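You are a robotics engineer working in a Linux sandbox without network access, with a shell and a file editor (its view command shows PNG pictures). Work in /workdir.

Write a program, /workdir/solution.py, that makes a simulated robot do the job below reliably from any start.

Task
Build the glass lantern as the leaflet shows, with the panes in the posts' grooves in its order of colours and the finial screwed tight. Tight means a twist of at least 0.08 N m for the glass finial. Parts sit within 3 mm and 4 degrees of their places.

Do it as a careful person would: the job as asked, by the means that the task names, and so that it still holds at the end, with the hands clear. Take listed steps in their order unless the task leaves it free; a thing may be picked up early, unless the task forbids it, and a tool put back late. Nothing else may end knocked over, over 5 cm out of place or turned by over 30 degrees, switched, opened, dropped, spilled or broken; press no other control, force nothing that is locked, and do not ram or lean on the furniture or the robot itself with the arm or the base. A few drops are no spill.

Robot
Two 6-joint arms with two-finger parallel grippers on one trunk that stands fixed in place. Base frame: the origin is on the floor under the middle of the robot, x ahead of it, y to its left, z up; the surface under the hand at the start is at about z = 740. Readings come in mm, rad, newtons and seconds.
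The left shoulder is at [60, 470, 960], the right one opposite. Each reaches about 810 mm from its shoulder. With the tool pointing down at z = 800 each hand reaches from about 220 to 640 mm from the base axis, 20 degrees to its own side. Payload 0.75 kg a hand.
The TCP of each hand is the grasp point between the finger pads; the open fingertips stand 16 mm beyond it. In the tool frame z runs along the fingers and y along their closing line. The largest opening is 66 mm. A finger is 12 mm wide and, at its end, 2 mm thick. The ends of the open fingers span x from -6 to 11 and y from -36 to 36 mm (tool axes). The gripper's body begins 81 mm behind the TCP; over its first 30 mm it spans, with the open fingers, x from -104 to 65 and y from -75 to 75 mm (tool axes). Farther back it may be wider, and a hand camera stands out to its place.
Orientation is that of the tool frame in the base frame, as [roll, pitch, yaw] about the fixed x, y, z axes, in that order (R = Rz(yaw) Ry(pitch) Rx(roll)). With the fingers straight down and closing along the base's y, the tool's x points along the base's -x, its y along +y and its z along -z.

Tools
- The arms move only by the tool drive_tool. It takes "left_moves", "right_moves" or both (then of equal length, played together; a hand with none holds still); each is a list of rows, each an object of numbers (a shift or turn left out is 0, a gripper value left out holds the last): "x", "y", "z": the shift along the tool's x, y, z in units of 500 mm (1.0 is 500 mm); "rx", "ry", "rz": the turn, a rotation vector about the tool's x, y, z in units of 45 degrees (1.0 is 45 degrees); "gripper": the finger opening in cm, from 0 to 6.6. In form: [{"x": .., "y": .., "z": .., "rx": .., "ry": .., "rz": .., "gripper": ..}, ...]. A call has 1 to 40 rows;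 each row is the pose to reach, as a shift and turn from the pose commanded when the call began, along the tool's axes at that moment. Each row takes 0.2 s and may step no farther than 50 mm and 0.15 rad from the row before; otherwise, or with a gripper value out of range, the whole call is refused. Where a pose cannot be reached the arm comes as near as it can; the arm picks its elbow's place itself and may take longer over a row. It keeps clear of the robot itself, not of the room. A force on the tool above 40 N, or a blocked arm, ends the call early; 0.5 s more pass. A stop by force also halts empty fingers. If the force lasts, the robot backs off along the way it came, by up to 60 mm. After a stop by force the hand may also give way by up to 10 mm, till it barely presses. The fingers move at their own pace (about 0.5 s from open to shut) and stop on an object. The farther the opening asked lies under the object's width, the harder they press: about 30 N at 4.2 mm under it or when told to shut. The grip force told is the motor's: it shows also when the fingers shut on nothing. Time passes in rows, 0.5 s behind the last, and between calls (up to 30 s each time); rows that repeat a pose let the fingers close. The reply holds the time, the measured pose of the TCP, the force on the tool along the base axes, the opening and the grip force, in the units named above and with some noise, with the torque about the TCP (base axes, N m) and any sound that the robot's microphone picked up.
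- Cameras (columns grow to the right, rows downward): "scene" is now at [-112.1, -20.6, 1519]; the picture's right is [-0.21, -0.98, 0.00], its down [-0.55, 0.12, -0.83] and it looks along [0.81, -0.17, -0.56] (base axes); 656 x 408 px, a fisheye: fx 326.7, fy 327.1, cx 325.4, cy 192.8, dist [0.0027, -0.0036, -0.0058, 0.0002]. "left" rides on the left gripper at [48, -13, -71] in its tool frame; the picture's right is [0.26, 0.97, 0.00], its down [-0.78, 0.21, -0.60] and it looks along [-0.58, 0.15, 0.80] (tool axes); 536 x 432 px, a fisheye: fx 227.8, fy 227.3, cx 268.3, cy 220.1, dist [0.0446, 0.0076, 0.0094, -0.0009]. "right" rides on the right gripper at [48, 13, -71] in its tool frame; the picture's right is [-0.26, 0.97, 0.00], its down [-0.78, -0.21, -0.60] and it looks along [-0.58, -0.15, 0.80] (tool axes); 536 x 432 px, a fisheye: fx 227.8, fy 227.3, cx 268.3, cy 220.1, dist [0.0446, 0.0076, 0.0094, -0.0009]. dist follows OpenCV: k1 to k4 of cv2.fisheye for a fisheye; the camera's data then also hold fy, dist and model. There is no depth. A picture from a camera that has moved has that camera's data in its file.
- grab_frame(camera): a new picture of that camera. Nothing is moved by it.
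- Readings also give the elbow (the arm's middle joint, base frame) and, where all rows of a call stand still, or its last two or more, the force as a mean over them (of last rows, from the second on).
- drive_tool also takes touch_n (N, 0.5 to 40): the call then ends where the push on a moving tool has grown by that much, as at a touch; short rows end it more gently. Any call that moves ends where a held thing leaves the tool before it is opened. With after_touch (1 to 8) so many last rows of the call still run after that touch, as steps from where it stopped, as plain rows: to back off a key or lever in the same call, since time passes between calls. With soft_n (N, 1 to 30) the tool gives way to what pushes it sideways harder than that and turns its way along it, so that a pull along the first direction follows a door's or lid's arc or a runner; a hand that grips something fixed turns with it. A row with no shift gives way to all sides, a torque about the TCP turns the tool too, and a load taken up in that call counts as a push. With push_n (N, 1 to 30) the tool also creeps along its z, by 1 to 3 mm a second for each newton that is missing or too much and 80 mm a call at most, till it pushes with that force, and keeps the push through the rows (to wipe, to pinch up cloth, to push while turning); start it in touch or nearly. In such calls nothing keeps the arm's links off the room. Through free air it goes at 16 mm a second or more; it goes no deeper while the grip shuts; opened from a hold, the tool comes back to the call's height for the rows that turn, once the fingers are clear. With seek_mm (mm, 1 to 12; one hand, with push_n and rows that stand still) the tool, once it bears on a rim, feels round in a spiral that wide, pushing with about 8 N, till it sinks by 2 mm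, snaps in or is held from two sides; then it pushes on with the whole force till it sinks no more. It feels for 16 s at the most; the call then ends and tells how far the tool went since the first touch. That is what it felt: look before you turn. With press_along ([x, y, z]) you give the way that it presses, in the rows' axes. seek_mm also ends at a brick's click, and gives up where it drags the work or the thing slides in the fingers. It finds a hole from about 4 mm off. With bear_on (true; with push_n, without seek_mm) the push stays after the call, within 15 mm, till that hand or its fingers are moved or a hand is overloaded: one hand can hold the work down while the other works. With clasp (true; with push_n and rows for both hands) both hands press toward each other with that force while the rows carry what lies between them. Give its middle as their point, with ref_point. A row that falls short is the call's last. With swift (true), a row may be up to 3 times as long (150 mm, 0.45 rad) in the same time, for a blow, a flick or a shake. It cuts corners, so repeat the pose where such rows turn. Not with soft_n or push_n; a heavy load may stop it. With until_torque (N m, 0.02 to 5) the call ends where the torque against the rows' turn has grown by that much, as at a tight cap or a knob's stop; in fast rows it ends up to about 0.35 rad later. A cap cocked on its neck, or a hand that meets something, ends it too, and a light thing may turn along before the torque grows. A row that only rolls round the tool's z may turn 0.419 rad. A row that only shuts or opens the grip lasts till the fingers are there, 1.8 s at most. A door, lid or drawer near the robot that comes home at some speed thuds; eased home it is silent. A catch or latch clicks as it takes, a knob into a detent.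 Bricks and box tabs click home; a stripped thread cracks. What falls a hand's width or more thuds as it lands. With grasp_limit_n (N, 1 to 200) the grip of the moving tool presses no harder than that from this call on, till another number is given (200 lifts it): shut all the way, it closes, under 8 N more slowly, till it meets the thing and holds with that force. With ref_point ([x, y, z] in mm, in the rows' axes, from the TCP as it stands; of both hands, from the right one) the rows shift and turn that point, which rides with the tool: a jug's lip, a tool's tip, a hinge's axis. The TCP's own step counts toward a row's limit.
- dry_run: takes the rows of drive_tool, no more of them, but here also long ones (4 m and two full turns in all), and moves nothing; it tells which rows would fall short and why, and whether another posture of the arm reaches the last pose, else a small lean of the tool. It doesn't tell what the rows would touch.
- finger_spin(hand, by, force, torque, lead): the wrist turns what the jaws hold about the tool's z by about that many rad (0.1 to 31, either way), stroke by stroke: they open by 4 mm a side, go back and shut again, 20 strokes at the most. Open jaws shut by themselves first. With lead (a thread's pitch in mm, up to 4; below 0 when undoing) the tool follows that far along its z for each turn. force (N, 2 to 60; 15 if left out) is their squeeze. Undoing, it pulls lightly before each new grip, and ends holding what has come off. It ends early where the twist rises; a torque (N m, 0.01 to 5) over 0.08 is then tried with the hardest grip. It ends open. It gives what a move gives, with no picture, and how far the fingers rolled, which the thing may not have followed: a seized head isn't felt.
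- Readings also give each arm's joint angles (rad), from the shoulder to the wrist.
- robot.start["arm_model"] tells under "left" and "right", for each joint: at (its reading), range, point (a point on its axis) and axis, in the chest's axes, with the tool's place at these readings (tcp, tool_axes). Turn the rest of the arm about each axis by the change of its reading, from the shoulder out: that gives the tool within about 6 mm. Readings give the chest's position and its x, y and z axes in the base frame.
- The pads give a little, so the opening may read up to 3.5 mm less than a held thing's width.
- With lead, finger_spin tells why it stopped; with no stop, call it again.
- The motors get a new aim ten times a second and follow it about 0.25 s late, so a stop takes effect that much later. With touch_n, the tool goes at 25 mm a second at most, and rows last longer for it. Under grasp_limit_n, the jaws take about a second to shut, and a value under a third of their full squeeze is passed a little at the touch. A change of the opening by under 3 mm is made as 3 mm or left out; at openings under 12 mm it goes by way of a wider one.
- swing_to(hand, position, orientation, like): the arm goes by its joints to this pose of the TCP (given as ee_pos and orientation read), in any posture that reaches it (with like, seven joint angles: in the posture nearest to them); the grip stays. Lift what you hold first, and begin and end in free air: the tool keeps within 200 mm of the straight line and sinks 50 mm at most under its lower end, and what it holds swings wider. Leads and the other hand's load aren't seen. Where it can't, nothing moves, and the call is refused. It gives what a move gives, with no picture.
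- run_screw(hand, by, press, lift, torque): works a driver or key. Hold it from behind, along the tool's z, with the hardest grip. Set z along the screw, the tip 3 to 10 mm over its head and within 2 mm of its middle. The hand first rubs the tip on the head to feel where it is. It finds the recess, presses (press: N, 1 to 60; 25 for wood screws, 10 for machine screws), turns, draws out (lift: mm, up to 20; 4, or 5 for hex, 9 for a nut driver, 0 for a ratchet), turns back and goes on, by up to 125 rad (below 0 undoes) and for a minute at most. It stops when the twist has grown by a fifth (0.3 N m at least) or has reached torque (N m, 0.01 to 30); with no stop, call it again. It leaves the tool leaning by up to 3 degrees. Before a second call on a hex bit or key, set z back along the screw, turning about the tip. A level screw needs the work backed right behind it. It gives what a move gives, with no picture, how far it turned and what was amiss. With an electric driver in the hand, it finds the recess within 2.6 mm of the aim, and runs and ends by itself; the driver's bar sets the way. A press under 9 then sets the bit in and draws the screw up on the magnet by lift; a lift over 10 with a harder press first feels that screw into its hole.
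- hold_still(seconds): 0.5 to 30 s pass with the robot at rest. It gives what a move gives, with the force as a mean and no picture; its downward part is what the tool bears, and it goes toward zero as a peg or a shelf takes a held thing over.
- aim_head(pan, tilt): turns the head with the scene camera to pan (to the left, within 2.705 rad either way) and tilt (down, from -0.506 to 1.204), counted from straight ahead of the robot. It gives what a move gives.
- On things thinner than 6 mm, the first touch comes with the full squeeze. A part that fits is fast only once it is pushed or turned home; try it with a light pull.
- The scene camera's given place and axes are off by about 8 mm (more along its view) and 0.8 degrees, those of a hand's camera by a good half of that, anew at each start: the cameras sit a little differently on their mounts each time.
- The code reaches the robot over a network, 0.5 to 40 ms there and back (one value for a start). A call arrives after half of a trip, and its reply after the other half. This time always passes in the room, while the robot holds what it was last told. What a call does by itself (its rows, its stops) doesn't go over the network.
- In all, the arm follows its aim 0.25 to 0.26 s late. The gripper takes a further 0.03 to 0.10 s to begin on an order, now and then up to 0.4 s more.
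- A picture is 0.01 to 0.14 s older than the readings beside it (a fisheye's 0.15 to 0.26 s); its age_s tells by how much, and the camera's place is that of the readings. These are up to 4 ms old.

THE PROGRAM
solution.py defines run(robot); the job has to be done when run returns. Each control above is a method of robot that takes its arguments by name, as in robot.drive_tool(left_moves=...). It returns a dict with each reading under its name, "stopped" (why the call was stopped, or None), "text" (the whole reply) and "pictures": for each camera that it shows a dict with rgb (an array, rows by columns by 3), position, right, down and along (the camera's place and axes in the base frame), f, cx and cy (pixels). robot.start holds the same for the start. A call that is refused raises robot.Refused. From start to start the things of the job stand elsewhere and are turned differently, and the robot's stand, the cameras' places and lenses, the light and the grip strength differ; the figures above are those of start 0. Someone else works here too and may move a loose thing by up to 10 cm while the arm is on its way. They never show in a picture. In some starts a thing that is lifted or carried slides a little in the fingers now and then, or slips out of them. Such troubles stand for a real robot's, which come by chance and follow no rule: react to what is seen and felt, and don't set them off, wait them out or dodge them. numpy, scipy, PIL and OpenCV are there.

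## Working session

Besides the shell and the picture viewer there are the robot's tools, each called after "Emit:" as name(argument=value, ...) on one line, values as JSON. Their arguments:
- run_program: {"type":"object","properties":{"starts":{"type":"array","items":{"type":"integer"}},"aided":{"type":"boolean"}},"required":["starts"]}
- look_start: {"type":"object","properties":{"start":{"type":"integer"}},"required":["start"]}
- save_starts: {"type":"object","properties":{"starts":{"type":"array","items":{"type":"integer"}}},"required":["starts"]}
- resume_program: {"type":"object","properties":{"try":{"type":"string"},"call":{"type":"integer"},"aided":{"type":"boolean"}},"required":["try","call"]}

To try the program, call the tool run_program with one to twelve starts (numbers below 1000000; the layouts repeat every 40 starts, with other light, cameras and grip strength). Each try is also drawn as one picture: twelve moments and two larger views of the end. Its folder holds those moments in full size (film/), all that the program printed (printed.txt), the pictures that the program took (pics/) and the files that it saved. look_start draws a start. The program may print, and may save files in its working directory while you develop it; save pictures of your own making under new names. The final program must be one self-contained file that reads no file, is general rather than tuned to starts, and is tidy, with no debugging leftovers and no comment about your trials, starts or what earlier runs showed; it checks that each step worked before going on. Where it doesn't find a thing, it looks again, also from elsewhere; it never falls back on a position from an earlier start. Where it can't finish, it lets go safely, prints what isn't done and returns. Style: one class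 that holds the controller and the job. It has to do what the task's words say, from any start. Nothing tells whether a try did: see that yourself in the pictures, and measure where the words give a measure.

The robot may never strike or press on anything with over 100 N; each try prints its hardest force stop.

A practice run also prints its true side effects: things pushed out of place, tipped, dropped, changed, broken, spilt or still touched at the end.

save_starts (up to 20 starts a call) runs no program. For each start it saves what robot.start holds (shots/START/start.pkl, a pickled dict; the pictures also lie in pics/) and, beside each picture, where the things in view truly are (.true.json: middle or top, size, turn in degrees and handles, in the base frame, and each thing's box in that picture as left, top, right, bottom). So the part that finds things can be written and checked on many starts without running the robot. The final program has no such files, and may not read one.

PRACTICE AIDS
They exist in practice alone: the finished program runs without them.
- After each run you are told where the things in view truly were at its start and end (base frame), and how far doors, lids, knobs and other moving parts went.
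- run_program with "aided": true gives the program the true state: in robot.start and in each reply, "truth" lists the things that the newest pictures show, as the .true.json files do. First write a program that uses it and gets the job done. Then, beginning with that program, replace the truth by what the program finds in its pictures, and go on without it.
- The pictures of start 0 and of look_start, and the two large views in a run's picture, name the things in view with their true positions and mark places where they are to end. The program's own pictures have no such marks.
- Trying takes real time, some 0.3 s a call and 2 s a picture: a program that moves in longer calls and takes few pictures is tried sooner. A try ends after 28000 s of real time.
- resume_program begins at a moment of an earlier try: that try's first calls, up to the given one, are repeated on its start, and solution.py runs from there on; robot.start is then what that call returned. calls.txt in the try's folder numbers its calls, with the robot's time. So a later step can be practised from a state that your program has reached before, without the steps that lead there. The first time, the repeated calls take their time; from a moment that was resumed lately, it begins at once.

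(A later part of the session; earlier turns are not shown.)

```bash
cd /workdir; wc -l src/*.py; cat src/a_head.py src/b_state.py
```

```text
  344 src/a_head.py
  145 src/b_state.py
  290 src/c_vision.py
  165 src/d_move.py
  210 src/e_plan.py
  111 src/f_find.py
  300 src/g_handle.py
   50 src/h_job.py
 1615 total
"""Builds the glass lantern: tea light, four posts, four panes, roof and finial.

The arms are soft and read some degrees off, so one Kalman filter holds the pose of every
part together with the errors of joints and cameras.  It is fed by fitting edge models of
the parts to the pictures.  The last millimetre of each fit is found by touch.
Units: mm, rad, N.  Poses are 4x4 matrices; a part's origin is the middle of its foot.
"""
from contextlib import contextmanager
from functools import cache
from itertools import permutations, product
from types import SimpleNamespace

import cv2
import numpy as np
from scipy.spatial import ConvexHull
from scipy.spatial.transform import Rotation

SIDE = {"left": 1, "right": -1}
TOOLS = [f"{hand} tool" for hand in SIDE]
TABLE = 740.0
QUARTER = np.pi / 2

# The arms: link lengths, joint limits with a reserve, how far each joint sags and sticks, and N mm per rad.
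SHOULDER, UPPER_ARM, FOREARM, HAND = (60.0, 470.0, 960.0), (59.5, 0.0, 300.0), 300.0, 199.8
JOINT_LOW = np.array([-2.0, -1.5, 0.5, -2.7, 0.18, -2.95])
JOINT_HIGH = np.array([2.4, 1.2, 2.9, 2.7, 2.15, 2.95])
SAG = np.array([0.0, 0.020, 0.009, 0.0, 0.0, 0.0])
STICK = np.array([0.0045, 0.012, 0.006, 0.0015, 0.0015, 0.0035])
STIFFNESS = np.array([80e3, 230e3, 170e3, 85e3, 100e3, 25e3])
OPEN = 66.0
PAD = (2.5, 0.0, 8.0)

# Edges of one finger that its own camera sees (tool axes, y from the pad).
FINGER_EDGES = np.array([
    [[6.1, 0.17, 16.86], [-0.35, 0.04, 16.58]], [[-3.08, 0.41, 13.1], [-24.94, 6.37, -48.7]],
    [[8.22, 3.3, 14.78], [17.74, 22.78, -31.64]], [[9.08, 6.48, -40.32], [6.63, 4.29, -25.24]],
    [[11.2, 6.74, -44.32], [17.4, 7.38, -50.85]], [[14.31, 7.75, -55.22], [6.66, 7.72, -55.23]]])

# The parts.
PLINTH_HEIGHT, SOCKET, TENON, POST_LENGTH = 24.0, 43.0, 14.0, 129.0
PANE_WIDTH, PANE_HEIGHT, SKIRT, BOSS, STUD = 77.0, 113.0, 8.0, 43.0, 8.0
# The finial: its height on the roof when home, the thread's length, the twist to reach (N m), half a wrist stroke.
FINIAL_HOME, THREAD, TWIST, STROKE = 45.5, 6.5, 0.15, 2.8
POSTS = [f"post {i}" for i in range(4)]
PANES = [f"pane {i}" for i in range(4)]
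LARGE, SMALL = ("plinth", "roof", "pane stand", "post stand"), ("tea light", "finial")
LOOSE = ("roof", "tea light", "finial")
# Places on the table that are kept free, and for what.
PLACES = {"site": "plinth", "stand's home": "pane stand", "stand's goal": "pane stand"}
# The leaflet: colours round the lantern, anticlockwise from above, and the order of fitting.
AROUND = ("teal", "yellow", "red", "blue")
FITTING = ("blue", "red", "yellow", "teal")

# Colours against the table's white, as logs: brightness, red / green, green / blue; mean and spread.
COLOURS = {
    "walnut": ((-0.85, 0.27, 0.24), (0.25, 0.08, 0.10)),
    "oak": ((-0.60, 0.23, 0.40), (0.35, 0.09, 0.14)),
    "pine": ((-0.35, 0.17, 0.30), (0.25, 0.07, 0.10)),
    "slate": ((-1.15, 0.00, -0.02), (0.30, 0.07, 0.08)),
    "ivory": ((0.08, 0.04, 0.08), (0.10, 0.04, 0.05)),
    "flame": ((-0.35, 0.22, 0.70), (0.35, 0.15, 0.40)),
    "yellow": ((-0.50, 0.21, 0.85), (0.35, 0.12, 0.25)),
    "red": ((-1.15, 0.90, 0.42), (0.40, 0.35, 0.25)),
    "blue": ((-0.75, -0.22, -0.55), (0.40, 0.20, 0.30)),
    "teal": ((-0.55, -0.70, 0.03), (0.45, 0.35, 0.13)),
}


class Setback(Exception):
    """A step did not work."""


def frame(p=(0, 0, 0), turn=(0, 0, 0)):
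    """Pose from a position and a rotation vector; both may be stacked."""
    p, turn = np.broadcast_arrays(np.asarray(p, float), np.asarray(turn, float))
    m = np.zeros(p.shape[:-1] + (4, 4))
    m[..., :3, :3], m[..., :3, 3], m[..., 3, 3] = Rotation.from_rotvec(turn.copy()).as_matrix(), p, 1
    return m


def upright(x=0.0, y=0.0, z=0.0, yaw=0.0):
    """Level pose from a position and a heading, or a stack of them."""
    x, y, z, yaw = np.broadcast_arrays(x, y, z, yaw)
    return frame(np.stack([x, y, z], -1), yaw[..., None] * np.array([0.0, 0.0, 1.0]))


def twist(v):
    return frame(v[..., :3], v[..., 3:])


def untwist(m):
    return np.r_[m[:3, 3], Rotation.from_matrix(m[:3, :3]).as_rotvec()]


def inv(m):
    return np.linalg.inv(m)


def carry(m, points):
    return points @ np.swapaxes(m[..., :3, :3], -1, -2) + m[..., None, :3, 3]


def adjoint(m):
    out = np.zeros((6, 6))
    out[:3, :3] = out[3:, 3:] = m[:3, :3]
    out[:3, 3:] = np.cross(m[:3, 3], m[:3, :3].T).T
    return out


def spin(axis, angle):
    """Rotation matrix about x, y or z (0, 1, 2)."""
    i, j, m = (axis + 1) % 3, (axis + 2) % 3, np.eye(3)
    m[i, i] = m[j, j] = np.cos(angle)
    m[j, i], m[i, j] = np.sin(angle), -np.sin(angle)
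    return m


def heading(m):
    return np.arctan2(m[1, 0], m[0, 0])


def wrap(angle, period=2 * np.pi):
    return (angle + period / 2) % period - period / 2


def forward(hand, q):
    """Tool pose, and a point on and the direction of each joint's axis."""
    s, r, p = -SIDE[hand], np.eye(3), np.multiply(SHOULDER, (1, SIDE[hand], 1))
    links = ((2, s, (0, 0, 0)), (1, 1, UPPER_ARM), (1, 1, (0, 0, FOREARM)),
             (2, s, (0, 0, 0)), (1, 1, (0, 0, 0)), (2, s, (0, 0, HAND)))
    points, axes, tool = [], [], np.eye(4)
    for angle, (axis, sign, link) in zip(q, links):
        points.append(p)
        axes.append(sign * r[:, axis])
        r = r @ spin(axis, sign * angle)
        p = p + r @ link
    tool[:3, :3], tool[:3, 3] = r, p
    return tool, np.array(points), np.array(axes)


def inverse(hand, tool):
    """Joint angles (elbow up) for a tool pose, or for a stack of them; out of reach the arm is stretched."""
    s, upper, bend = -SIDE[hand], np.hypot(UPPER_ARM[0], UPPER_ARM[2]), np.arctan2(UPPER_ARM[0], UPPER_ARM[2])
    x, y, z = (tool[..., :3, 3] - HAND * tool[..., :3, 2] - np.multiply(SHOULDER, (1, SIDE[hand], 1))).T
    elbow = np.arccos(np.clip((x * x + y * y + z * z - upper ** 2 - FOREARM ** 2) / (2 * upper * FOREARM), -1, 1))
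    waist = np.arctan2(y, x)
    lift = np.arctan2(np.hypot(x, y), z) - np.arctan2(FOREARM * np.sin(elbow), upper + FOREARM * np.cos(elbow))
    a, b, c = (tool[..., i, :3].T for i in range(3))
    a, b = np.cos(waist) * a + np.sin(waist) * b, np.cos(waist) * b - np.sin(waist) * a
    a, c = np.cos(lift + elbow) * a - np.sin(lift + elbow) * c, np.sin(lift + elbow) * a + np.cos(lift + elbow) * c
    return np.array([s * waist, lift - bend, elbow + bend, s * np.arctan2(b[2], a[2]),
                     np.arccos(np.clip(c[2], -1, 1)), s * np.arctan2(c[1], -c[0])]).T


def mount(hand):
    """Where a hand's camera is meant to sit on the tool."""
    s, m = SIDE[hand], frame((48, -13 * SIDE[hand], -70.5))
    axes = [[0.2555 * s, -0.7755, -0.578], [0.967, 0.2055 * s, 0.153 * s], [0.0, -0.5975, 0.802]]
    m[:3, :3] = Rotation.from_matrix(axes).as_matrix()
    return m


def square(hx, hy, z, x=0.0, y=0.0):
    return np.array([(x + hx, y + hy, z), (x - hx, y + hy, z), (x - hx, y - hy, z), (x + hx, y - hy, z)], float)


def circle(r, z):
    a = np.arange(32) * np.pi / 16
    return np.c_[r * np.cos(a), r * np.sin(a), np.full(32, z)]


def grid(*axes):
    return np.array(list(product(*axes)), float)


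def rim(corners):
    """The edges round a polygon."""
    return np.stack([corners, np.roll(corners, 1, 0)], 1)


def walls(low, high):
    """The edges of a block between two polygons."""
    return np.r_[rim(low), rim(high), np.stack([low, high], 1)]


def solid(*corners):
    """Convex body: its corners, and its faces as rows (normal, offset)."""
    corners = np.concatenate(corners)
    hull = ConvexHull(corners)
    return SimpleNamespace(corners=corners[hull.vertices], faces=np.unique(hull.equations.round(4), axis=0))


def placed(body, m):
    normals = body.faces[:, :3] @ m[:3, :3].T
    return SimpleNamespace(corners=carry(m, body.corners), faces=np.c_[normals, body.faces[:, 3] - normals @ m[:3, 3]])


def along(edges, weights, count):
    """Points spread over edges in proportion to their weights, and the edges' directions there."""
    ends = np.cumsum(weights)
    at = (np.arange(count) + 0.5) * ends[-1] / count
    i = np.searchsorted(ends, at)
    run = edges[i, 1] - edges[i, 0]
    return edges[i, 1] - run * ((ends[i] - at) / weights[i])[:, None], run / np.linalg.norm(run, axis=1)[:, None]


def shape(edges, solids, paint, outlines=(), period=2 * np.pi):
    """A part's model.  Paint maps colours to points in the part; outlines are its round bodies."""
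    edges = np.concatenate(edges)
    lengths = np.linalg.norm(edges[:, 1] - edges[:, 0], axis=1)
    cloud = np.concatenate([along(edges, lengths, int(lengths.sum() / 6))[0]] + [s.corners for s in solids])
    return SimpleNamespace(edges=edges, solids=solids, paint=paint, outlines=outlines, period=period, cloud=cloud)


def block(hx, hy, height, paint):
    low, high = square(hx, hy, 0), square(hx, hy, height)
    return shape([walls(low, high)], [solid(low, high)], paint, period=np.pi)


def make_shapes():
    h = PLINTH_HEIGHT
    low, high = square(64, 64, 0), square(64, 64, h)
    sockets = [rim(square(5.9, 5.9, h, x, y)) for x, y, _ in square(SOCKET, SOCKET, 0)]
    ring = [rim(circle(22.4, h + 6)), rim(circle(19.9, h + 6))]
    spots = grid((-54, -27, 0, 27, 54), (-54, -27, 0, 27, 54), (h,))
    plinth = shape([walls(low, high)] + ring + sockets, [solid(low, high)], {"walnut": spots}, period=QUARTER)

    w, g, e = 9.0, 2.7, 4.1
    section = np.array([(w, w), (g, w), (g, e), (-g, e), (-g, w), (-w, w), (-w, -w), (w, -w), (w, -g), (e, -g), (e, g), (w, g)])
    foot, top = (np.c_[section, np.full(12, z)] for z in (TENON, POST_LENGTH))
    post = shape([rim(top), rim(square(w, w, TENON)), np.stack([foot, top], 1)[[0, 1, 4, 5, 6, 7, 8, 11]]],
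                 [solid(square(w, w, TENON), square(w, w, POST_LENGTH)), solid(square(5, 5, 0), square(5, 5, TENON))],
                 {"oak": grid((-7, 7), (-7, 7), (50, 90, 127))})

    hem, low, high = square(55.4, 55.4, 0), square(58, 58, SKIRT), square(58, 58, 11)
    flat, boss = square(39.7, 39.7, 23.6), solid(circle(15.9, 23.6), circle(15.9, BOSS))
    roof = shape([rim(hem), walls(low, high), rim(flat), rim(circle(15.9, BOSS))],
                 [solid(hem, hem + (0, 0, SKIRT)), solid(low, high), solid(square(52, 52, 11), flat), boss,
                  solid(square(2, 2, BOSS), square(2, 2, BOSS + STUD))],
                 {"slate": grid((-51, -25, 25, 51), (-51, -25, 25, 51), (9,))}, [boss], QUARTER)

    body = solid(circle(19.2, 0), circle(19.2, 18.2))
    light = shape([rim(circle(19.2, 18.2))], [body, solid(square(3, 3, 18), square(2, 2, 38))],
                  {"ivory": circle(14, 18)[::4], "flame": grid((0,), (0,), (24, 27, 30, 33))}, [body], 0)

    knob = solid(circle(9, 9), circle(14, 12.7), circle(14, 22), circle(10, 26), circle(4, 28))
    finial = shape([rim(circle(8.9, 0)), rim(circle(14, 22))], [knob, solid(circle(8.9, 0), circle(8.9, 9))],
                   {"teal": np.r_[circle(9, 20)[::4], [(0, 0, 23)]]}, [knob], 0)

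    return {"plinth": plinth, "post": post, "roof": roof, "tea light": light, "finial": finial,
            "pane": block(PANE_WIDTH / 2, 2, PANE_HEIGHT, {"glass": grid((-28, 0, 28), (0,), (60, 100))}),
            "post stand": block(110, 35, 22, {"pine": grid((-100, -55, 0, 55, 100), (-26, 26), (22,))}),
            "pane stand": block(108, 60, 26, {"pine": grid((-100, 0, 100), (-53, 0, 53), (26,))})}


@cache
def finger_solids(opening):
    out = []
    for s in (1, -1):
        blade = np.array([(-2, 0, 17), (7.6, 0, 17), (-2, 2.4, 17), (7.6, 2.4, 17), (-26, 6.5, -53), (11, 6.5, -44),
                          (-26, 26, -40), (19, 25, -36), (19, 7, -53)])
        for corners in (blade, grid((-27, 21), (7, 42), (-38, -81))):
            out.append(solid((corners + (0, opening / 2, 0)) * (1, s, 1)))
    return out


@cache
def gripper_solids(hand, opening):
    rail, bracket = solid(grid((-35, 35), (-75, 75), (-81, -125))), solid(grid((-104, 40), (-30, 30), (-81, -150)))
    camera = solid(carry(mount(hand), grid((-14, 14), (-14, 14), (-22, 4))))
    return finger_solids(opening) + [rail, bracket, camera]


def leaning(tilt):
    """The tool pointing down and this much toward +x, with its camera on the low side."""
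    return frame(turn=np.multiply.outer(np.pi - np.asarray(tilt), (0, 1, 0)))


def grasps(height, width, headings, tilts, best, shifts=(0,), pad=PAD):
    """Ways to take a part by its middle at this height: tool poses in its frame, and what speaks against each."""
    turn, tilt, shift = grid(np.arange(headings) * 2 * np.pi / headings, tilts, shifts).T
    poses = upright(z=height, yaw=turn) @ upright(shift) @ leaning(tilt) @ inv(frame(pad))
    return SimpleNamespace(poses=poses, cost=np.square(tilt - best) + 0.003 * np.abs(shift), width=width,
                           opening=min(width + 20, OPEN) if width else OPEN)


def held_at(options, places):
    """The same grasps about each of several places in a part."""
    return SimpleNamespace(poses=(places[:, None] @ options.poses).reshape(-1, 4, 4), cost=np.tile(options.cost, len(places)),
                           width=options.width, opening=options.opening)


def make_grasps():
    tilts = np.array([0, 0.15, 0.3, 0.45, 0.6, 0.68, 0.75, 0.83, 0.9])
    return {"plinth": grasps(PLINTH_HEIGHT + 4, 45, 12, tilts, 0.1, pad=(4, 0, 14)),
            "tea light": grasps(16, 38, 24, tilts, 0.1, pad=(3, 0, 10)),
            "post": grasps(POST_LENGTH - 21, 18, 4, tilts, 0.2),
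            "pane": grasps(PANE_HEIGHT - 17, 4, 2, tilts[:5], 0.15, (0, -15)),
            "roof": grasps(36, 32, 12, tilts, 0.1),
            "finial": grasps(18, 28, 24, tilts, 0.0, pad=(2, 0, 11)),
            "screwing": grasps(17, 28, 24, (0,), 0.0, pad=(0, 0, 8)),
            "pulling": grasps(55, 4, 1, tilts[3:7], 0.5, (-22,)),
            "pushing": grasps(13, 0, 1, tilts[2:7], 0.4, (-5,), pad=(-2, 0, 17))}


# Where the parts belong, in the plinth's frame.
QUARTERS = upright(yaw=np.arange(4) * QUARTER)
POST_SEATS = QUARTERS @ upright(-SOCKET, -SOCKET, PLINTH_HEIGHT - TENON)
PANE_SEATS = (QUARTERS[:, None] @ upright(0, -SOCKET, PLINTH_HEIGHT) @ QUARTERS[::2]).reshape(8, 4, 4)
ROOF_SEATS = QUARTERS @ upright(z=PLINTH_HEIGHT - TENON + POST_LENGTH - SKIRT)
LIGHT_SEATS = upright(z=PLINTH_HEIGHT, yaw=np.arange(12) * np.pi / 6)
FINIAL_SEATS = LIGHT_SEATS @ upright(z=ROOF_SEATS[0, 2, 3] + FINIAL_HOME - PLINTH_HEIGHT)
# Close fits: their depth, the part's half diagonal, and how it is worked in.
FITS = {"post": SimpleNamespace(depth=TENON, radius=7.3, tilt=0.24, off=-3, on=1, push=1.6, caught=1.5),
        "tea light": SimpleNamespace(depth=6, radius=19.2, tilt=0.1, off=-3, on=1, push=1.6, caught=1.2),
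        "roof": SimpleNamespace(depth=SKIRT, radius=76, tilt=0.05, off=5, on=-4, push=0, caught=0)}
SEATS = {"roof": ROOF_SEATS, "tea light": LIGHT_SEATS, "finial": FINIAL_SEATS}


def project(view, points):
    """Fisheye picture coordinates of points in the camera's axes."""
    r = np.hypot(points[..., 0], points[..., 1]) + 1e-9
    t = np.arctan2(r, points[..., 2])
    k, t2 = view.dist, t * t
    d = t * (1 + t2 * (k[0] + t2 * (k[1] + t2 * (k[2] + t2 * k[3])))) / r
    return points[..., :2] * d[..., None] * view.focal + view.centre


def pixels(view, uv):
    """Row and column of each picture point, held within the picture."""
    uv = np.clip(uv + 0.5, 0, np.array(view.open.shape[::-1]) - 1).astype(int)
    return uv[..., 1], uv[..., 0]


def hidden(eye, points, solids, grown):
    """Which points lie behind or in one of the solids, each grown by that much."""
    out, rays = np.zeros(len(points), bool), points - eye
    for body in solids:
        slope = rays @ body.faces[:, :3].T + 1e-12
        t = (grown - body.faces[:, 3] - body.faces[:, :3] @ eye) / slope
        out |= np.where(slope < 0, t, 0).max(1).clip(0) < np.where(slope > 0, t, 1).min(1).clip(None, 1)
    return out


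class LanternBuilder:
    """The controller and the job."""

    def __init__(self, robot):
        self.robot, self.reading = robot, robot.start
        self.random = np.random.default_rng(0)
        self.shapes, self.grasps = make_shapes(), make_grasps()
        self.nodes, self.cov = {}, np.zeros((0, 0))
        self.joints, self.aim, self.opening = {}, {}, {}
        self.doubtful, self.seated, self.held, self.last_view = set(), set(), None, None
        self.front, self.turn, self.pulls = None, 0, 0
        self.add("head", None, np.eye(4), (0, 0, 0, 0, 0, 0))
        self.add("scene", "head", np.eye(4), (6, 6, 10, 0.012, 0.012, 0.012))
        for hand in SIDE:
            self.add(f"{hand} shoulder", None, np.eye(4), (4, 4, 3, 0.001, 0.001, 0))
            self.add(f"{hand} arm", f"{hand} shoulder", np.eye(4), (0.02, 0.015, 0.015, 0.05, 0.03, 0.03))
            self.nodes[f"{hand} arm"].offset = np.zeros(6)
            self.add(f"{hand} tool", f"{hand} arm", np.eye(4), (0, 0, 0, 0, 0, 0))
            self.add(hand, f"{hand} tool", mount(hand), (3, 3, 5, 0.006, 0.006, 0.006))
        self.take(robot.start)

    # ------------------------------------------------------------------ what is known

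    def add(self, name, parent, pose, sigma, kind=None):
        """Enters a frame, whose pose is relative to its parent, with six uncertainties."""
        slot = slice(len(self.cov), len(self.cov) + 6)
        self.cov = np.pad(self.cov, (0, 6))
        self.nodes[name] = SimpleNamespace(parent=parent, pose=pose, slot=slot, offset=None, colour=None,
                                           shape=self.shapes.get(kind), grasps=self.grasps.get(kind), found=False)
        self.loosen(name, sigma)

    def loosen(self, name, sigma):
        slot = self.nodes[name].slot
        self.cov[slot, slot] += np.diag(np.square(sigma) + 1e-12)

    def reset(self, name, parent, pose, sigma):
        """Forgets what was known about a frame."""
        node = self.nodes[name]
        node.parent, node.pose = parent, pose
        self.cov[node.slot], self.cov[:, node.slot] = 0, 0
        self.loosen(name, sigma)

    def pose(self, name):
        if name is None:
            return np.eye(4)
        return self.pose(self.nodes[name].parent) @ self.nodes[name].pose

    def between(self, base, name):
        return inv(self.pose(base)) @ self.pose(name)

    def sensitivity(self, base, name):
        """How the errors in the filter move a frame, in its own axes, against another."""
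        out = np.zeros((6, len(self.cov)))
        for link, sign in ((name, 1), (base, -1)):
            while link is not None:
                node = self.nodes[link]
                if node.offset is None:
                    out[:, node.slot] += sign * adjoint(self.pose(link))
                else:
                    hand = link.split()[0]
                    _, points, axes = forward(hand, self.joints[hand] + node.offset)
                    out[:, node.slot] += sign * adjoint(self.pose(node.parent)) @ np.c_[np.cross(points, axes), axes].T
                link = node.parent
        return adjoint(inv(self.pose(name))) @ out

    def doubt(self, base, name):
        g = self.sensitivity(base, name)
        return g @ self.cov @ g.T

    def observe(self, base, name, pose, sigma):
        """Takes in that one frame has this pose in another."""
        shift = untwist(inv(self.between(base, name)) @ pose)
        self.correct(self.sensitivity(base, name), shift, np.diag(np.square(sigma)))

    def correct(self, g, shift, noise):
        """The filter's update for a measured shift, to which the errors contribute by g."""
        gain = self.cov @ g.T @ np.linalg.inv(g @ self.cov @ g.T + noise)
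        change, keep = gain @ shift, np.eye(len(self.cov)) - gain @ g
        self.cov = keep @ self.cov @ keep.T + gain @ noise @ gain.T
        for node in self.nodes.values():
            if node.offset is None:
                node.pose = node.pose @ twist(change[node.slot])
            else:
                node.offset += change[node.slot]
        self.place_arms()

    def attach(self, name, parent):
        """Lets a part ride with another frame from now on."""
        node, step = self.nodes[name], np.eye(len(self.cov))
        step[node.slot] = self.sensitivity(parent, name)
        node.pose, node.parent = self.between(parent, name), parent
        self.cov = step @ self.cov @ step.T

    def family(self, name):
        """A part and all that stand in it."""
        return [name] + [m for n, node in self.nodes.items() if node.parent == name for m in self.family(n)]

    @contextmanager
    def imagine(self, name, pose):
        """Lets a part be elsewhere for the length of a thought."""
        node = self.nodes[name]
        kept, node.pose = node.pose, pose
        try:
            yield
        finally:
            node.pose = kept

    def parts(self, without=()):
        return [n for n, node in self.nodes.items() if node.found and n not in without]

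    def place_arms(self):
        for hand in SIDE:
            node = self.nodes[f"{hand} arm"]
            node.pose = forward(hand, self.joints[hand] + node.offset)[0]

    def take(self, reply):
        """Takes in the robot's readings.  An arm that has moved has new play in its joints."""
        self.reading = reply
        for hand in SIDE:
            tool = frame(reply[f"{hand}_ee_pos"], Rotation.from_euler("xyz", reply[f"{hand}_orientation"]).as_rotvec())
            q = inverse(hand, tool)
            travel = np.abs(q - self.joints.get(hand, q + 1)).max()
            self.joints[hand], self.opening[hand] = q, reply[f"{hand}_grip_width"]
            if travel > 0.003:
                self.reset(f"{hand} tool", f"{hand} arm", np.eye(4), (0.5, 0.5, 0.5, 0.002, 0.002, 0.002))
                self.loosen(f"{hand} arm", np.full(6, 0.0007 * min(1.0, travel) ** 0.5))
        self.place_arms()
        return reply

    def solids(self, names):
        return [placed(body, self.pose(n)) for n in names for body in self.nodes[n].shape.solids]

    def robot_solids(self, camera):
        """What of the robot can block a camera's sight."""
        out = []
        for hand in SIDE:
            tool = self.pose(f"{hand} tool")
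            out += [placed(body, tool) for body in finger_solids(self.opening[hand])]
            if hand != camera:
                out += [placed(body, tool) for body in gripper_solids(hand, OPEN)[-3:]]
                _, points, _ = forward(hand, self.joints[hand])
                cube, spine = grid((-45, 45), (-45, 45), (-45, 45)), [*points[1:4], tool[:3, 3] - 130 * tool[:3, 2]]
                out += [solid(a + cube, b + cube) for a, b in zip(spine, spine[1:])]
        return out
```

```bash
cd /workdir; cat src/c_vision.py
```

```text
    # ------------------------------------------------------------------ seeing

    def picture(self, camera):
        """A new picture, with maps of its colours and of the distance to edges of eight directions."""
        data = self.robot.grab_frame(camera=camera)["pictures"][camera]
        if camera == "scene":
            axes = Rotation.from_matrix(np.c_[data["right"], data["down"], data["along"]])
            self.nodes["head"].pose = frame(data["position"], axes.as_rotvec())
        rgb = cv2.GaussianBlur(np.asarray(data["rgb"], np.float32), (0, 0), 0.6)
        view = SimpleNamespace(camera=camera, dist=data["dist"], focal=np.array([data["f"], data["fy"]]),
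                               centre=np.array([data["cx"], data["cy"]]), pose=self.pose(camera),
                               rgb=rgb, robot=self.robot_solids(camera))
        rows, columns = np.mgrid[:rgb.shape[0], :rgb.shape[1]]
        view.open = np.hypot(columns - data["cx"], rows - data["cy"]) < 1.13 * data["f"]
        view.open[:4], view.open[-4:], view.open[:, :4], view.open[:, -4:] = False, False, False, False

        dx, dy = (cv2.Sobel(100 * np.log(rgb + 30), cv2.CV_32F, *d) for d in ((1, 0), (0, 1)))
        edge = cv2.Canny(dx.astype(np.int16), dy.astype(np.int16), 20, 36, L2gradient=True) > 0
        normal = 0.5 * np.arctan2(2 * (dx * dy).sum(2), (dx * dx - dy * dy).sum(2))
        view.gaps = np.stack([cv2.distanceTransform(
            np.uint8(~(edge & (np.abs(wrap(normal - i * np.pi / 8, np.pi)) < 0.4))), cv2.DIST_L2, 3) for i in range(8)])

        plain = rgb[view.open & (rgb.max(2) < 1.25 * rgb.min(2))]
        white = np.median(plain[plain[:, 1] > 0.6 * np.percentile(plain[:, 1], 95)], axis=0)
        logs = np.log((rgb + 4) / white)
        tint = np.dstack([logs.mean(2), logs[..., 0] - logs[..., 1], logs[..., 1] - logs[..., 2]])
        view.colours = {name: 1 / (1 + (np.square((tint - mean) / spread).sum(2) / 4) ** 2)
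                        for name, (mean, spread) in COLOURS.items()}
        view.colours["glass"] = np.max([view.colours[c] for c in AROUND], axis=0)
        return view

    def marks(self, view, names, pose, spacing=3.0):
        """Edge points and coloured points of the parts that show if the first has this pose in the camera."""
        eye, back = inv(pose)[:3, 3], inv(self.pose(names[0]))
        edges, paint = [], {}
        for name in names:
            node, m = self.nodes[name], back @ self.pose(name)
            edges.append(carry(m, node.shape.edges))
            for body in node.shape.outlines:
                corners = carry(m, body.corners)
                order = cv2.convexHull(np.float32(project(view, carry(pose, corners))), returnPoints=False)[:, 0]
                edges.append(rim(corners[order]))
            for colour, points in node.shape.paint.items():
                paint.setdefault(node.colour or colour, []).append(carry(m, points))
        edges = np.concatenate(edges)
        cuts = edges[:, :1] + np.linspace(0, 1, 5)[:, None] * (edges[:, 1:] - edges[:, :1])
        edges = np.stack([cuts[:, :-1], cuts[:, 1:]], 2).reshape(-1, 2, 3)
        ends = project(view, carry(pose, edges))
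        lengths = np.linalg.norm(ends[:, 1] - ends[:, 0], axis=1) + 1e-6
        points, runs = along(edges, lengths, int(np.clip(lengths.sum() / spacing, 30, 600)))

        own = [placed(body, back) for body in self.solids(names)]
        to_part = inv(view.pose @ pose)
        others = [placed(body, to_part) for body in self.solids(self.parts(names))]
        robot = [placed(body, to_part) for body in view.robot]

        def shows(p):
            inside = view.open[pixels(view, project(view, carry(pose, p)))]
            return inside & ~hidden(eye, p, others, -0.3) & ~hidden(eye, p, robot, 1.5)

        facing = ~hidden(eye, points, own, -0.3)
        keep = facing & shows(points)
        paint = {colour: np.concatenate(p) for colour, p in paint.items()}
        return SimpleNamespace(points=points[keep], runs=runs[keep], share=keep.sum() / max(facing.sum(), 1),
                               paint={colour: p[shows(p)] for colour, p in paint.items()})

    def rate(self, view, marks, poses, slack, usable=None):
        """How well each of many poses fits, from 0 to 1, by edges within some pixels and by colour."""
        usable = view.open if usable is None else usable
        hits = count = 0
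        for colour, points in marks.paint.items():
            at = pixels(view, project(view, carry(poses, points)))
            hits, count = hits + (view.colours[colour][at] * usable[at]).sum(1), count + usable[at].sum(1)
        by_colour = (hits + 0.15) / (count + 0.5)
        if slack is None:
            return by_colour, count
        step = slice(None, None, 1 + len(marks.points) // 160)
        uv = project(view, carry(poses, marks.points[step]))
        run = project(view, carry(poses, (marks.points + marks.runs)[step])) - uv
        way = np.rint(np.arctan2(run[..., 1], run[..., 0]) * 8 / np.pi + 4).astype(int) % 8
        at = pixels(view, uv)
        by_edges = (usable[at] / (1 + np.square(view.gaps[(way,) + at] / slack))).sum(1) / (usable[at].sum(1) + 2)
        return 0.65 * by_edges + 0.35 * by_colour, count

    def anneal(self, rate, guesses, spread, slack):
        """Improves a crowd of guesses with ever finer steps; gives them back, the best first."""
        while True:
            scores = rate(guesses, max(slack, 1.2))
            order = np.argsort(-scores)
            if slack < 1.2:
                return guesses[order], scores[order]
            slack, spread, best = slack * 0.55, spread * 0.55, guesses[order[:50]]
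            steps = self.random.normal(size=(500, guesses.shape[1])) @ spread.T
            guesses = np.r_[best, np.tile(best, (10, 1)) + steps]

    def edge_offsets(self, view, uv, normals, reach):
        """Pixels along each normal to the nearest clear edge, and that edge's strength."""
        steps = np.arange(-reach - 1.5, reach + 1.51, 0.5)
        profile = 0
        for aside in (-1, 0, 1):
            at = np.float32((uv + aside * normals[:, ::-1] * (-1, 1))[:, None] + steps[:, None] * normals[:, None])
            profile = profile + cv2.remap(view.rgb, at[..., 0], at[..., 1], cv2.INTER_CUBIC) / 3
        profile = 100 * profile / (profile.mean(1, keepdims=True) + 30)
        slope, steps = np.linalg.norm(profile[:, 3:] - profile[:, :-3], axis=2) / 1.5, steps[1:-2] + 0.25
        peaks = np.where((slope[:, 1:-1] >= slope[:, :-2]) & (slope[:, 1:-1] > slope[:, 2:]), slope[:, 1:-1], 0)
        i, k = (np.sqrt(peaks) * np.exp(-np.square(steps[1:-1] / reach))).argmax(1), np.arange(len(uv))
        a, b, c = slope[k, i], slope[k, i + 1], slope[k, i + 2]
        return steps[i + 1] + np.clip(0.25 * (a - c) / np.minimum(a - 2 * b + c, -1e-6), -0.5, 0.5), peaks[k, i]

    def refine(self, view, marks, prior, doubt, shift):
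        """Draws a pose (as a shift from the prior) onto the edges; also gives what the edges tell about it."""
        stiffness = np.linalg.inv(doubt)
        for reach in (3.0, 2.0, 1.5, 1.5):
            pose = prior @ twist(shift)
            uv = project(view, carry(pose, marks.points))
            run = project(view, carry(pose, marks.points + 0.1 * marks.runs)) - uv
            normals = run[:, ::-1] * (-1, 1) / (np.linalg.norm(run, axis=1)[:, None] + 1e-9)
            nudges = np.array([0.01, 0.01, 0.01, 1e-4, 1e-4, 1e-4])
            moved = project(view, carry(pose @ twist(np.diag(nudges)), marks.points)) - uv
            slopes = ((moved * normals).sum(2) / nudges[:, None]).T
            offsets, strength = self.edge_offsets(view, uv, normals, reach)
            trust, step = np.clip((strength - 2.5) / 5, 0, 1), np.zeros(6)
            for _ in range(3):
                weights = trust / (1 + np.square((offsets - slopes @ step) / (0.45 * reach))) ** 2 / 0.8
                told = slopes.T @ (slopes * weights[:, None])
                step = np.linalg.solve(told + stiffness, slopes.T @ (weights * offsets) - stiffness @ shift)
            shift = shift + step
        return shift, told, np.mean((strength > 3) * np.exp(-np.square(offsets - slopes @ step)))

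    def fit(self, view, marks, prior, doubt):
        """The best pose near the prior, or None if too little of the part is in sight."""
        if len(marks.points) < 12:
            return None
        spread = np.linalg.cholesky(doubt)
        stiffness = np.linalg.inv(doubt)
        uv = project(view, carry(np.r_[prior @ twist(spread.T), [prior]], marks.points))
        blur = np.sqrt(np.square(uv[:6] - uv[6]).sum((0, 2)).mean())

        def rate(shifts, slack):
            return self.rate(view, marks, prior @ twist(shifts), slack)[0] - 0.004 * (shifts @ stiffness * shifts).sum(1)

        def settle(start):
            shift, told, quality = self.refine(view, marks, prior, doubt, start)
            colour, count = self.rate(view, marks, (prior @ twist(shift))[None], None)
            colour, surprise = colour[0] if np.any(count) else 0.5, shift @ stiffness @ shift
            return SimpleNamespace(shift=shift, told=told, quality=quality, colour=colour, surprise=surprise,
                                   score=quality + 0.3 * colour - 0.004 * surprise)

        best = settle(np.zeros(6))
        if blur > 1.0:
            guesses = 1.3 * self.random.normal(size=(int(min(150 * blur, 2000)), 6)) @ spread.T
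            starts = list(self.anneal(rate, guesses, 0.8 * spread, 0.5 * blur)[0][[0, 10]])
            lengthwise = best.shift + np.outer(np.linspace(-3, 3, 90), np.eye(6)[2] * np.sqrt(doubt[2, 2]))
            starts.append(lengthwise[rate(lengthwise, 2.0).argmax()])
            best = max([best] + [settle(start) for start in starts], key=lambda f: f.score)
        return best

    def believe(self, view, name, prior, doubt, fit, floor):
        """Puts a fit into the filter, which trusts it no better than the floor (mm)."""
        told = fit.told + 1e-3 * np.linalg.inv(doubt)
        noise = np.linalg.inv(told)
        measured = fit.shift + noise @ np.linalg.solve(doubt, fit.shift)
        g = self.sensitivity(view.camera, name)
        self.correct(g, measured, noise + np.diag(np.square([floor] * 3 + [floor / 100] * 3)))
        view.pose = self.pose(view.camera)

    def match(self, view, names, floor=0.1, jumped=False):
        """Measures parts as one body.  True if seen, False if missing, None if out of sight."""
        node = self.nodes[names[0]]
        prior, doubt = self.between(view.camera, names[0]), self.doubt(view.camera, names[0])
        marks = self.marks(view, names, prior)
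        fit = self.fit(view, marks, prior, doubt) if marks.share > 0.25 or len(marks.points) > 50 else None
        if fit is None:
            return None
        if not jumped and (fit.quality < 0.55 or node.parent in TOOLS):
            jump = self.jump(names[0])
            other = self.fit(view, marks, prior, doubt + jump)
            if other.score > fit.score + 0.04 and other.quality > 0.5:
                self.note("jump", names[0], other.shift, fit.score, other.score)
                node.pose = node.pose @ twist(jump @ np.linalg.solve(doubt + jump, other.shift))
                self.cov[node.slot, node.slot] += jump
                return self.match(view, names, floor, True)
        seen = fit.quality > 0.45 and fit.quality + fit.colour > 0.8 and fit.surprise < 60
        self.report(view, names[0], marks, fit, seen)
        if seen:
            self.believe(view, names[0], prior, doubt, fit, floor)
        return seen

    def jump(self, name):
        """How far a part may have gone unnoticed: slid between the fingers, been pushed, or rocked in its seat."""
        node = self.nodes[name]
        if node.parent in TOOLS:
            spread = adjoint(inv(node.pose) @ frame(PAD)) * (3, 0.3, 7, 0.01, 0.08, 0.01)
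        elif node.parent is None:
            spread = np.diag((6, 6, 0, 0, 0, 0.06 * bool(node.shape.period)))
        else:
            spread = np.diag((1, 1, 2, 0.04, 0.04, 0.04))
        return spread @ spread.T

    def look(self, camera, *wanted):
        """Takes a picture and measures the large things in it, then the wanted parts.  Tells what was seen."""
        view = self.picture(camera)
        if camera in SIDE and self.doubt(camera, f"{camera} tool")[:3, :3].trace() > 9:
            self.match_fingers(view)
        large = [n for n in LARGE if self.nodes[n].found and self.nodes[n].parent is None]
        if large and self.doubt(camera, large[0])[3:5, 3:5].trace() > 0.01 ** 2:
            self.match(view, [m for n in large for m in self.family(n)], 2.0)
        view.seen = {}
        for name in large:
            whole = name.endswith("stand")
            view.seen[name] = self.match(view, self.family(name) if whole else [name], 1.0 if whole else 0.1)
        for name in wanted:
            if name not in view.seen:
                view.seen[name] = self.match(view, [name])
        return view

    def report(self, *a):
        pass

    def match_fingers(self, view):
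        """Measures how the camera sits on its hand, by the fingers in its picture."""
        tool, edges = f"{view.camera} tool", FINGER_EDGES + (0, self.opening[view.camera] / 2, 0)
        edges = np.r_[edges, edges * (1, -1, 1)]
        points, runs = along(edges, np.linalg.norm(edges[:, 1] - edges[:, 0], axis=1), 200)
        marks = SimpleNamespace(points=points, runs=runs, paint={}, share=1)
        prior, doubt = self.between(view.camera, tool), self.doubt(view.camera, tool)
        fit = self.fit(view, marks, prior, doubt)
        self.report(view, tool, marks, fit, fit.quality > 0.4)
        if fit.quality > 0.4:
            self.believe(view, tool, prior, doubt, fit, 0.4)

    def search(self, name, views, near=None):
        """Looks for a part on the table, anywhere or about a place, in several pictures at once."""
        node, names = self.nodes[name], self.family(name)
        back, paint, edges = inv(self.pose(name)), {}, []
        for n in names:
            edges.append(carry(back @ self.pose(n), self.nodes[n].shape.edges))
            for colour, points in self.nodes[n].shape.paint.items():
                paint.setdefault(self.nodes[n].colour or colour, []).append(carry(back @ self.pose(n), points))
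        edges = np.concatenate(edges)
        points, runs = along(edges, np.linalg.norm(edges[:, 1] - edges[:, 0], axis=1), 150 if node.shape.period else 24)
        marks = SimpleNamespace(points=points, runs=runs, paint={c: np.concatenate(p) for c, p in paint.items()})
        total = sum(len(p) for p in marks.paint.values())

        masks = []
        for view in views:
            covered = np.uint8(~view.open)
            for body in self.solids(self.parts(names)) + view.robot:
                corners = carry(inv(view.pose), np.maximum(body.corners, (-np.inf, -np.inf, TABLE + 18)))
                pairs = corners[:, None] + np.linspace(0, 1, 4)[:, None, None, None] * (corners - corners[:, None])
                ahead = pairs[pairs[..., 2] > 5]
                if len(ahead):
                    cv2.fillConvexPoly(covered, cv2.convexHull(np.int32(project(view, ahead))), 1)
            masks.append(cv2.dilate(covered, np.ones((3, 3), np.uint8)) == 0)

        def rate(guesses, slack):
            poses = frame(guesses * (1, 1, 0) + (0, 0, TABLE), guesses * (0, 0, 1))
            rated = [self.rate(v, marks, inv(v.pose) @ poses, slack, m) for v, m in zip(views, masks)]
            return sum(s * n for s, n in rated) / (sum(n for _, n in rated) + 0.3 * total)

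        step, period = (10, node.shape.period) if node.shape.period else (4, 0.1)
        xs, ys = np.arange(180, 790, step), np.arange(-520, 580, step)
        if near is not None:
            xs, ys = xs[np.abs(xs - near[0]) < 150], ys[np.abs(ys - near[1]) < 150]
        guesses = grid(xs, ys, heading(self.pose(name)) + np.arange(-period / 2, period / 2, 0.2))
        scores = np.concatenate([rate(part, None) for part in np.array_split(guesses, 1 + len(guesses) // 4000)])
        guesses, scores = self.anneal(rate, guesses[np.argsort(-scores)[:800]], np.diag([step, step, 0.15]), 4.0)
        self.report_search(name, guesses, scores)
        if scores[0] < 0.3:
            return False
        x, y, yaw = guesses[0]
        self.reset(name, None, upright(x, y, TABLE, yaw), (12, 12, 0.2, 0.001, 0.001, 0.06 * bool(node.shape.period)))
        for n in names:
            self.nodes[n].found = True
        return True

    def report_search(self, *a):
        pass

    def enter_parts(self):
        """The parts of the kit, and how posts and panes stand in their stands."""
        for name in ("plinth", "roof", "post stand", "pane stand", "tea light", "finial"):
            self.add(name, None, np.eye(4), np.zeros(6), name)
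        for name, x in zip(POSTS, (-82.5, -27.5, 27.5, 82.5)):
            self.add(name, "post stand", upright(x, 0, 8), (0.7, 0.7, 0.2, 0.012, 0.012, 0.03), "post")
        for name, (x, y, _) in zip(PANES, square(55.5, 39, 0)):
            self.add(name, "pane stand", upright(x, y, 6), (1.5, 1.0, 0.2, 0.03, 0.003, 0.015), "pane")
        for name, kind in PLACES.items():
            self.add(name, None, np.eye(4), np.zeros(6), kind)
```

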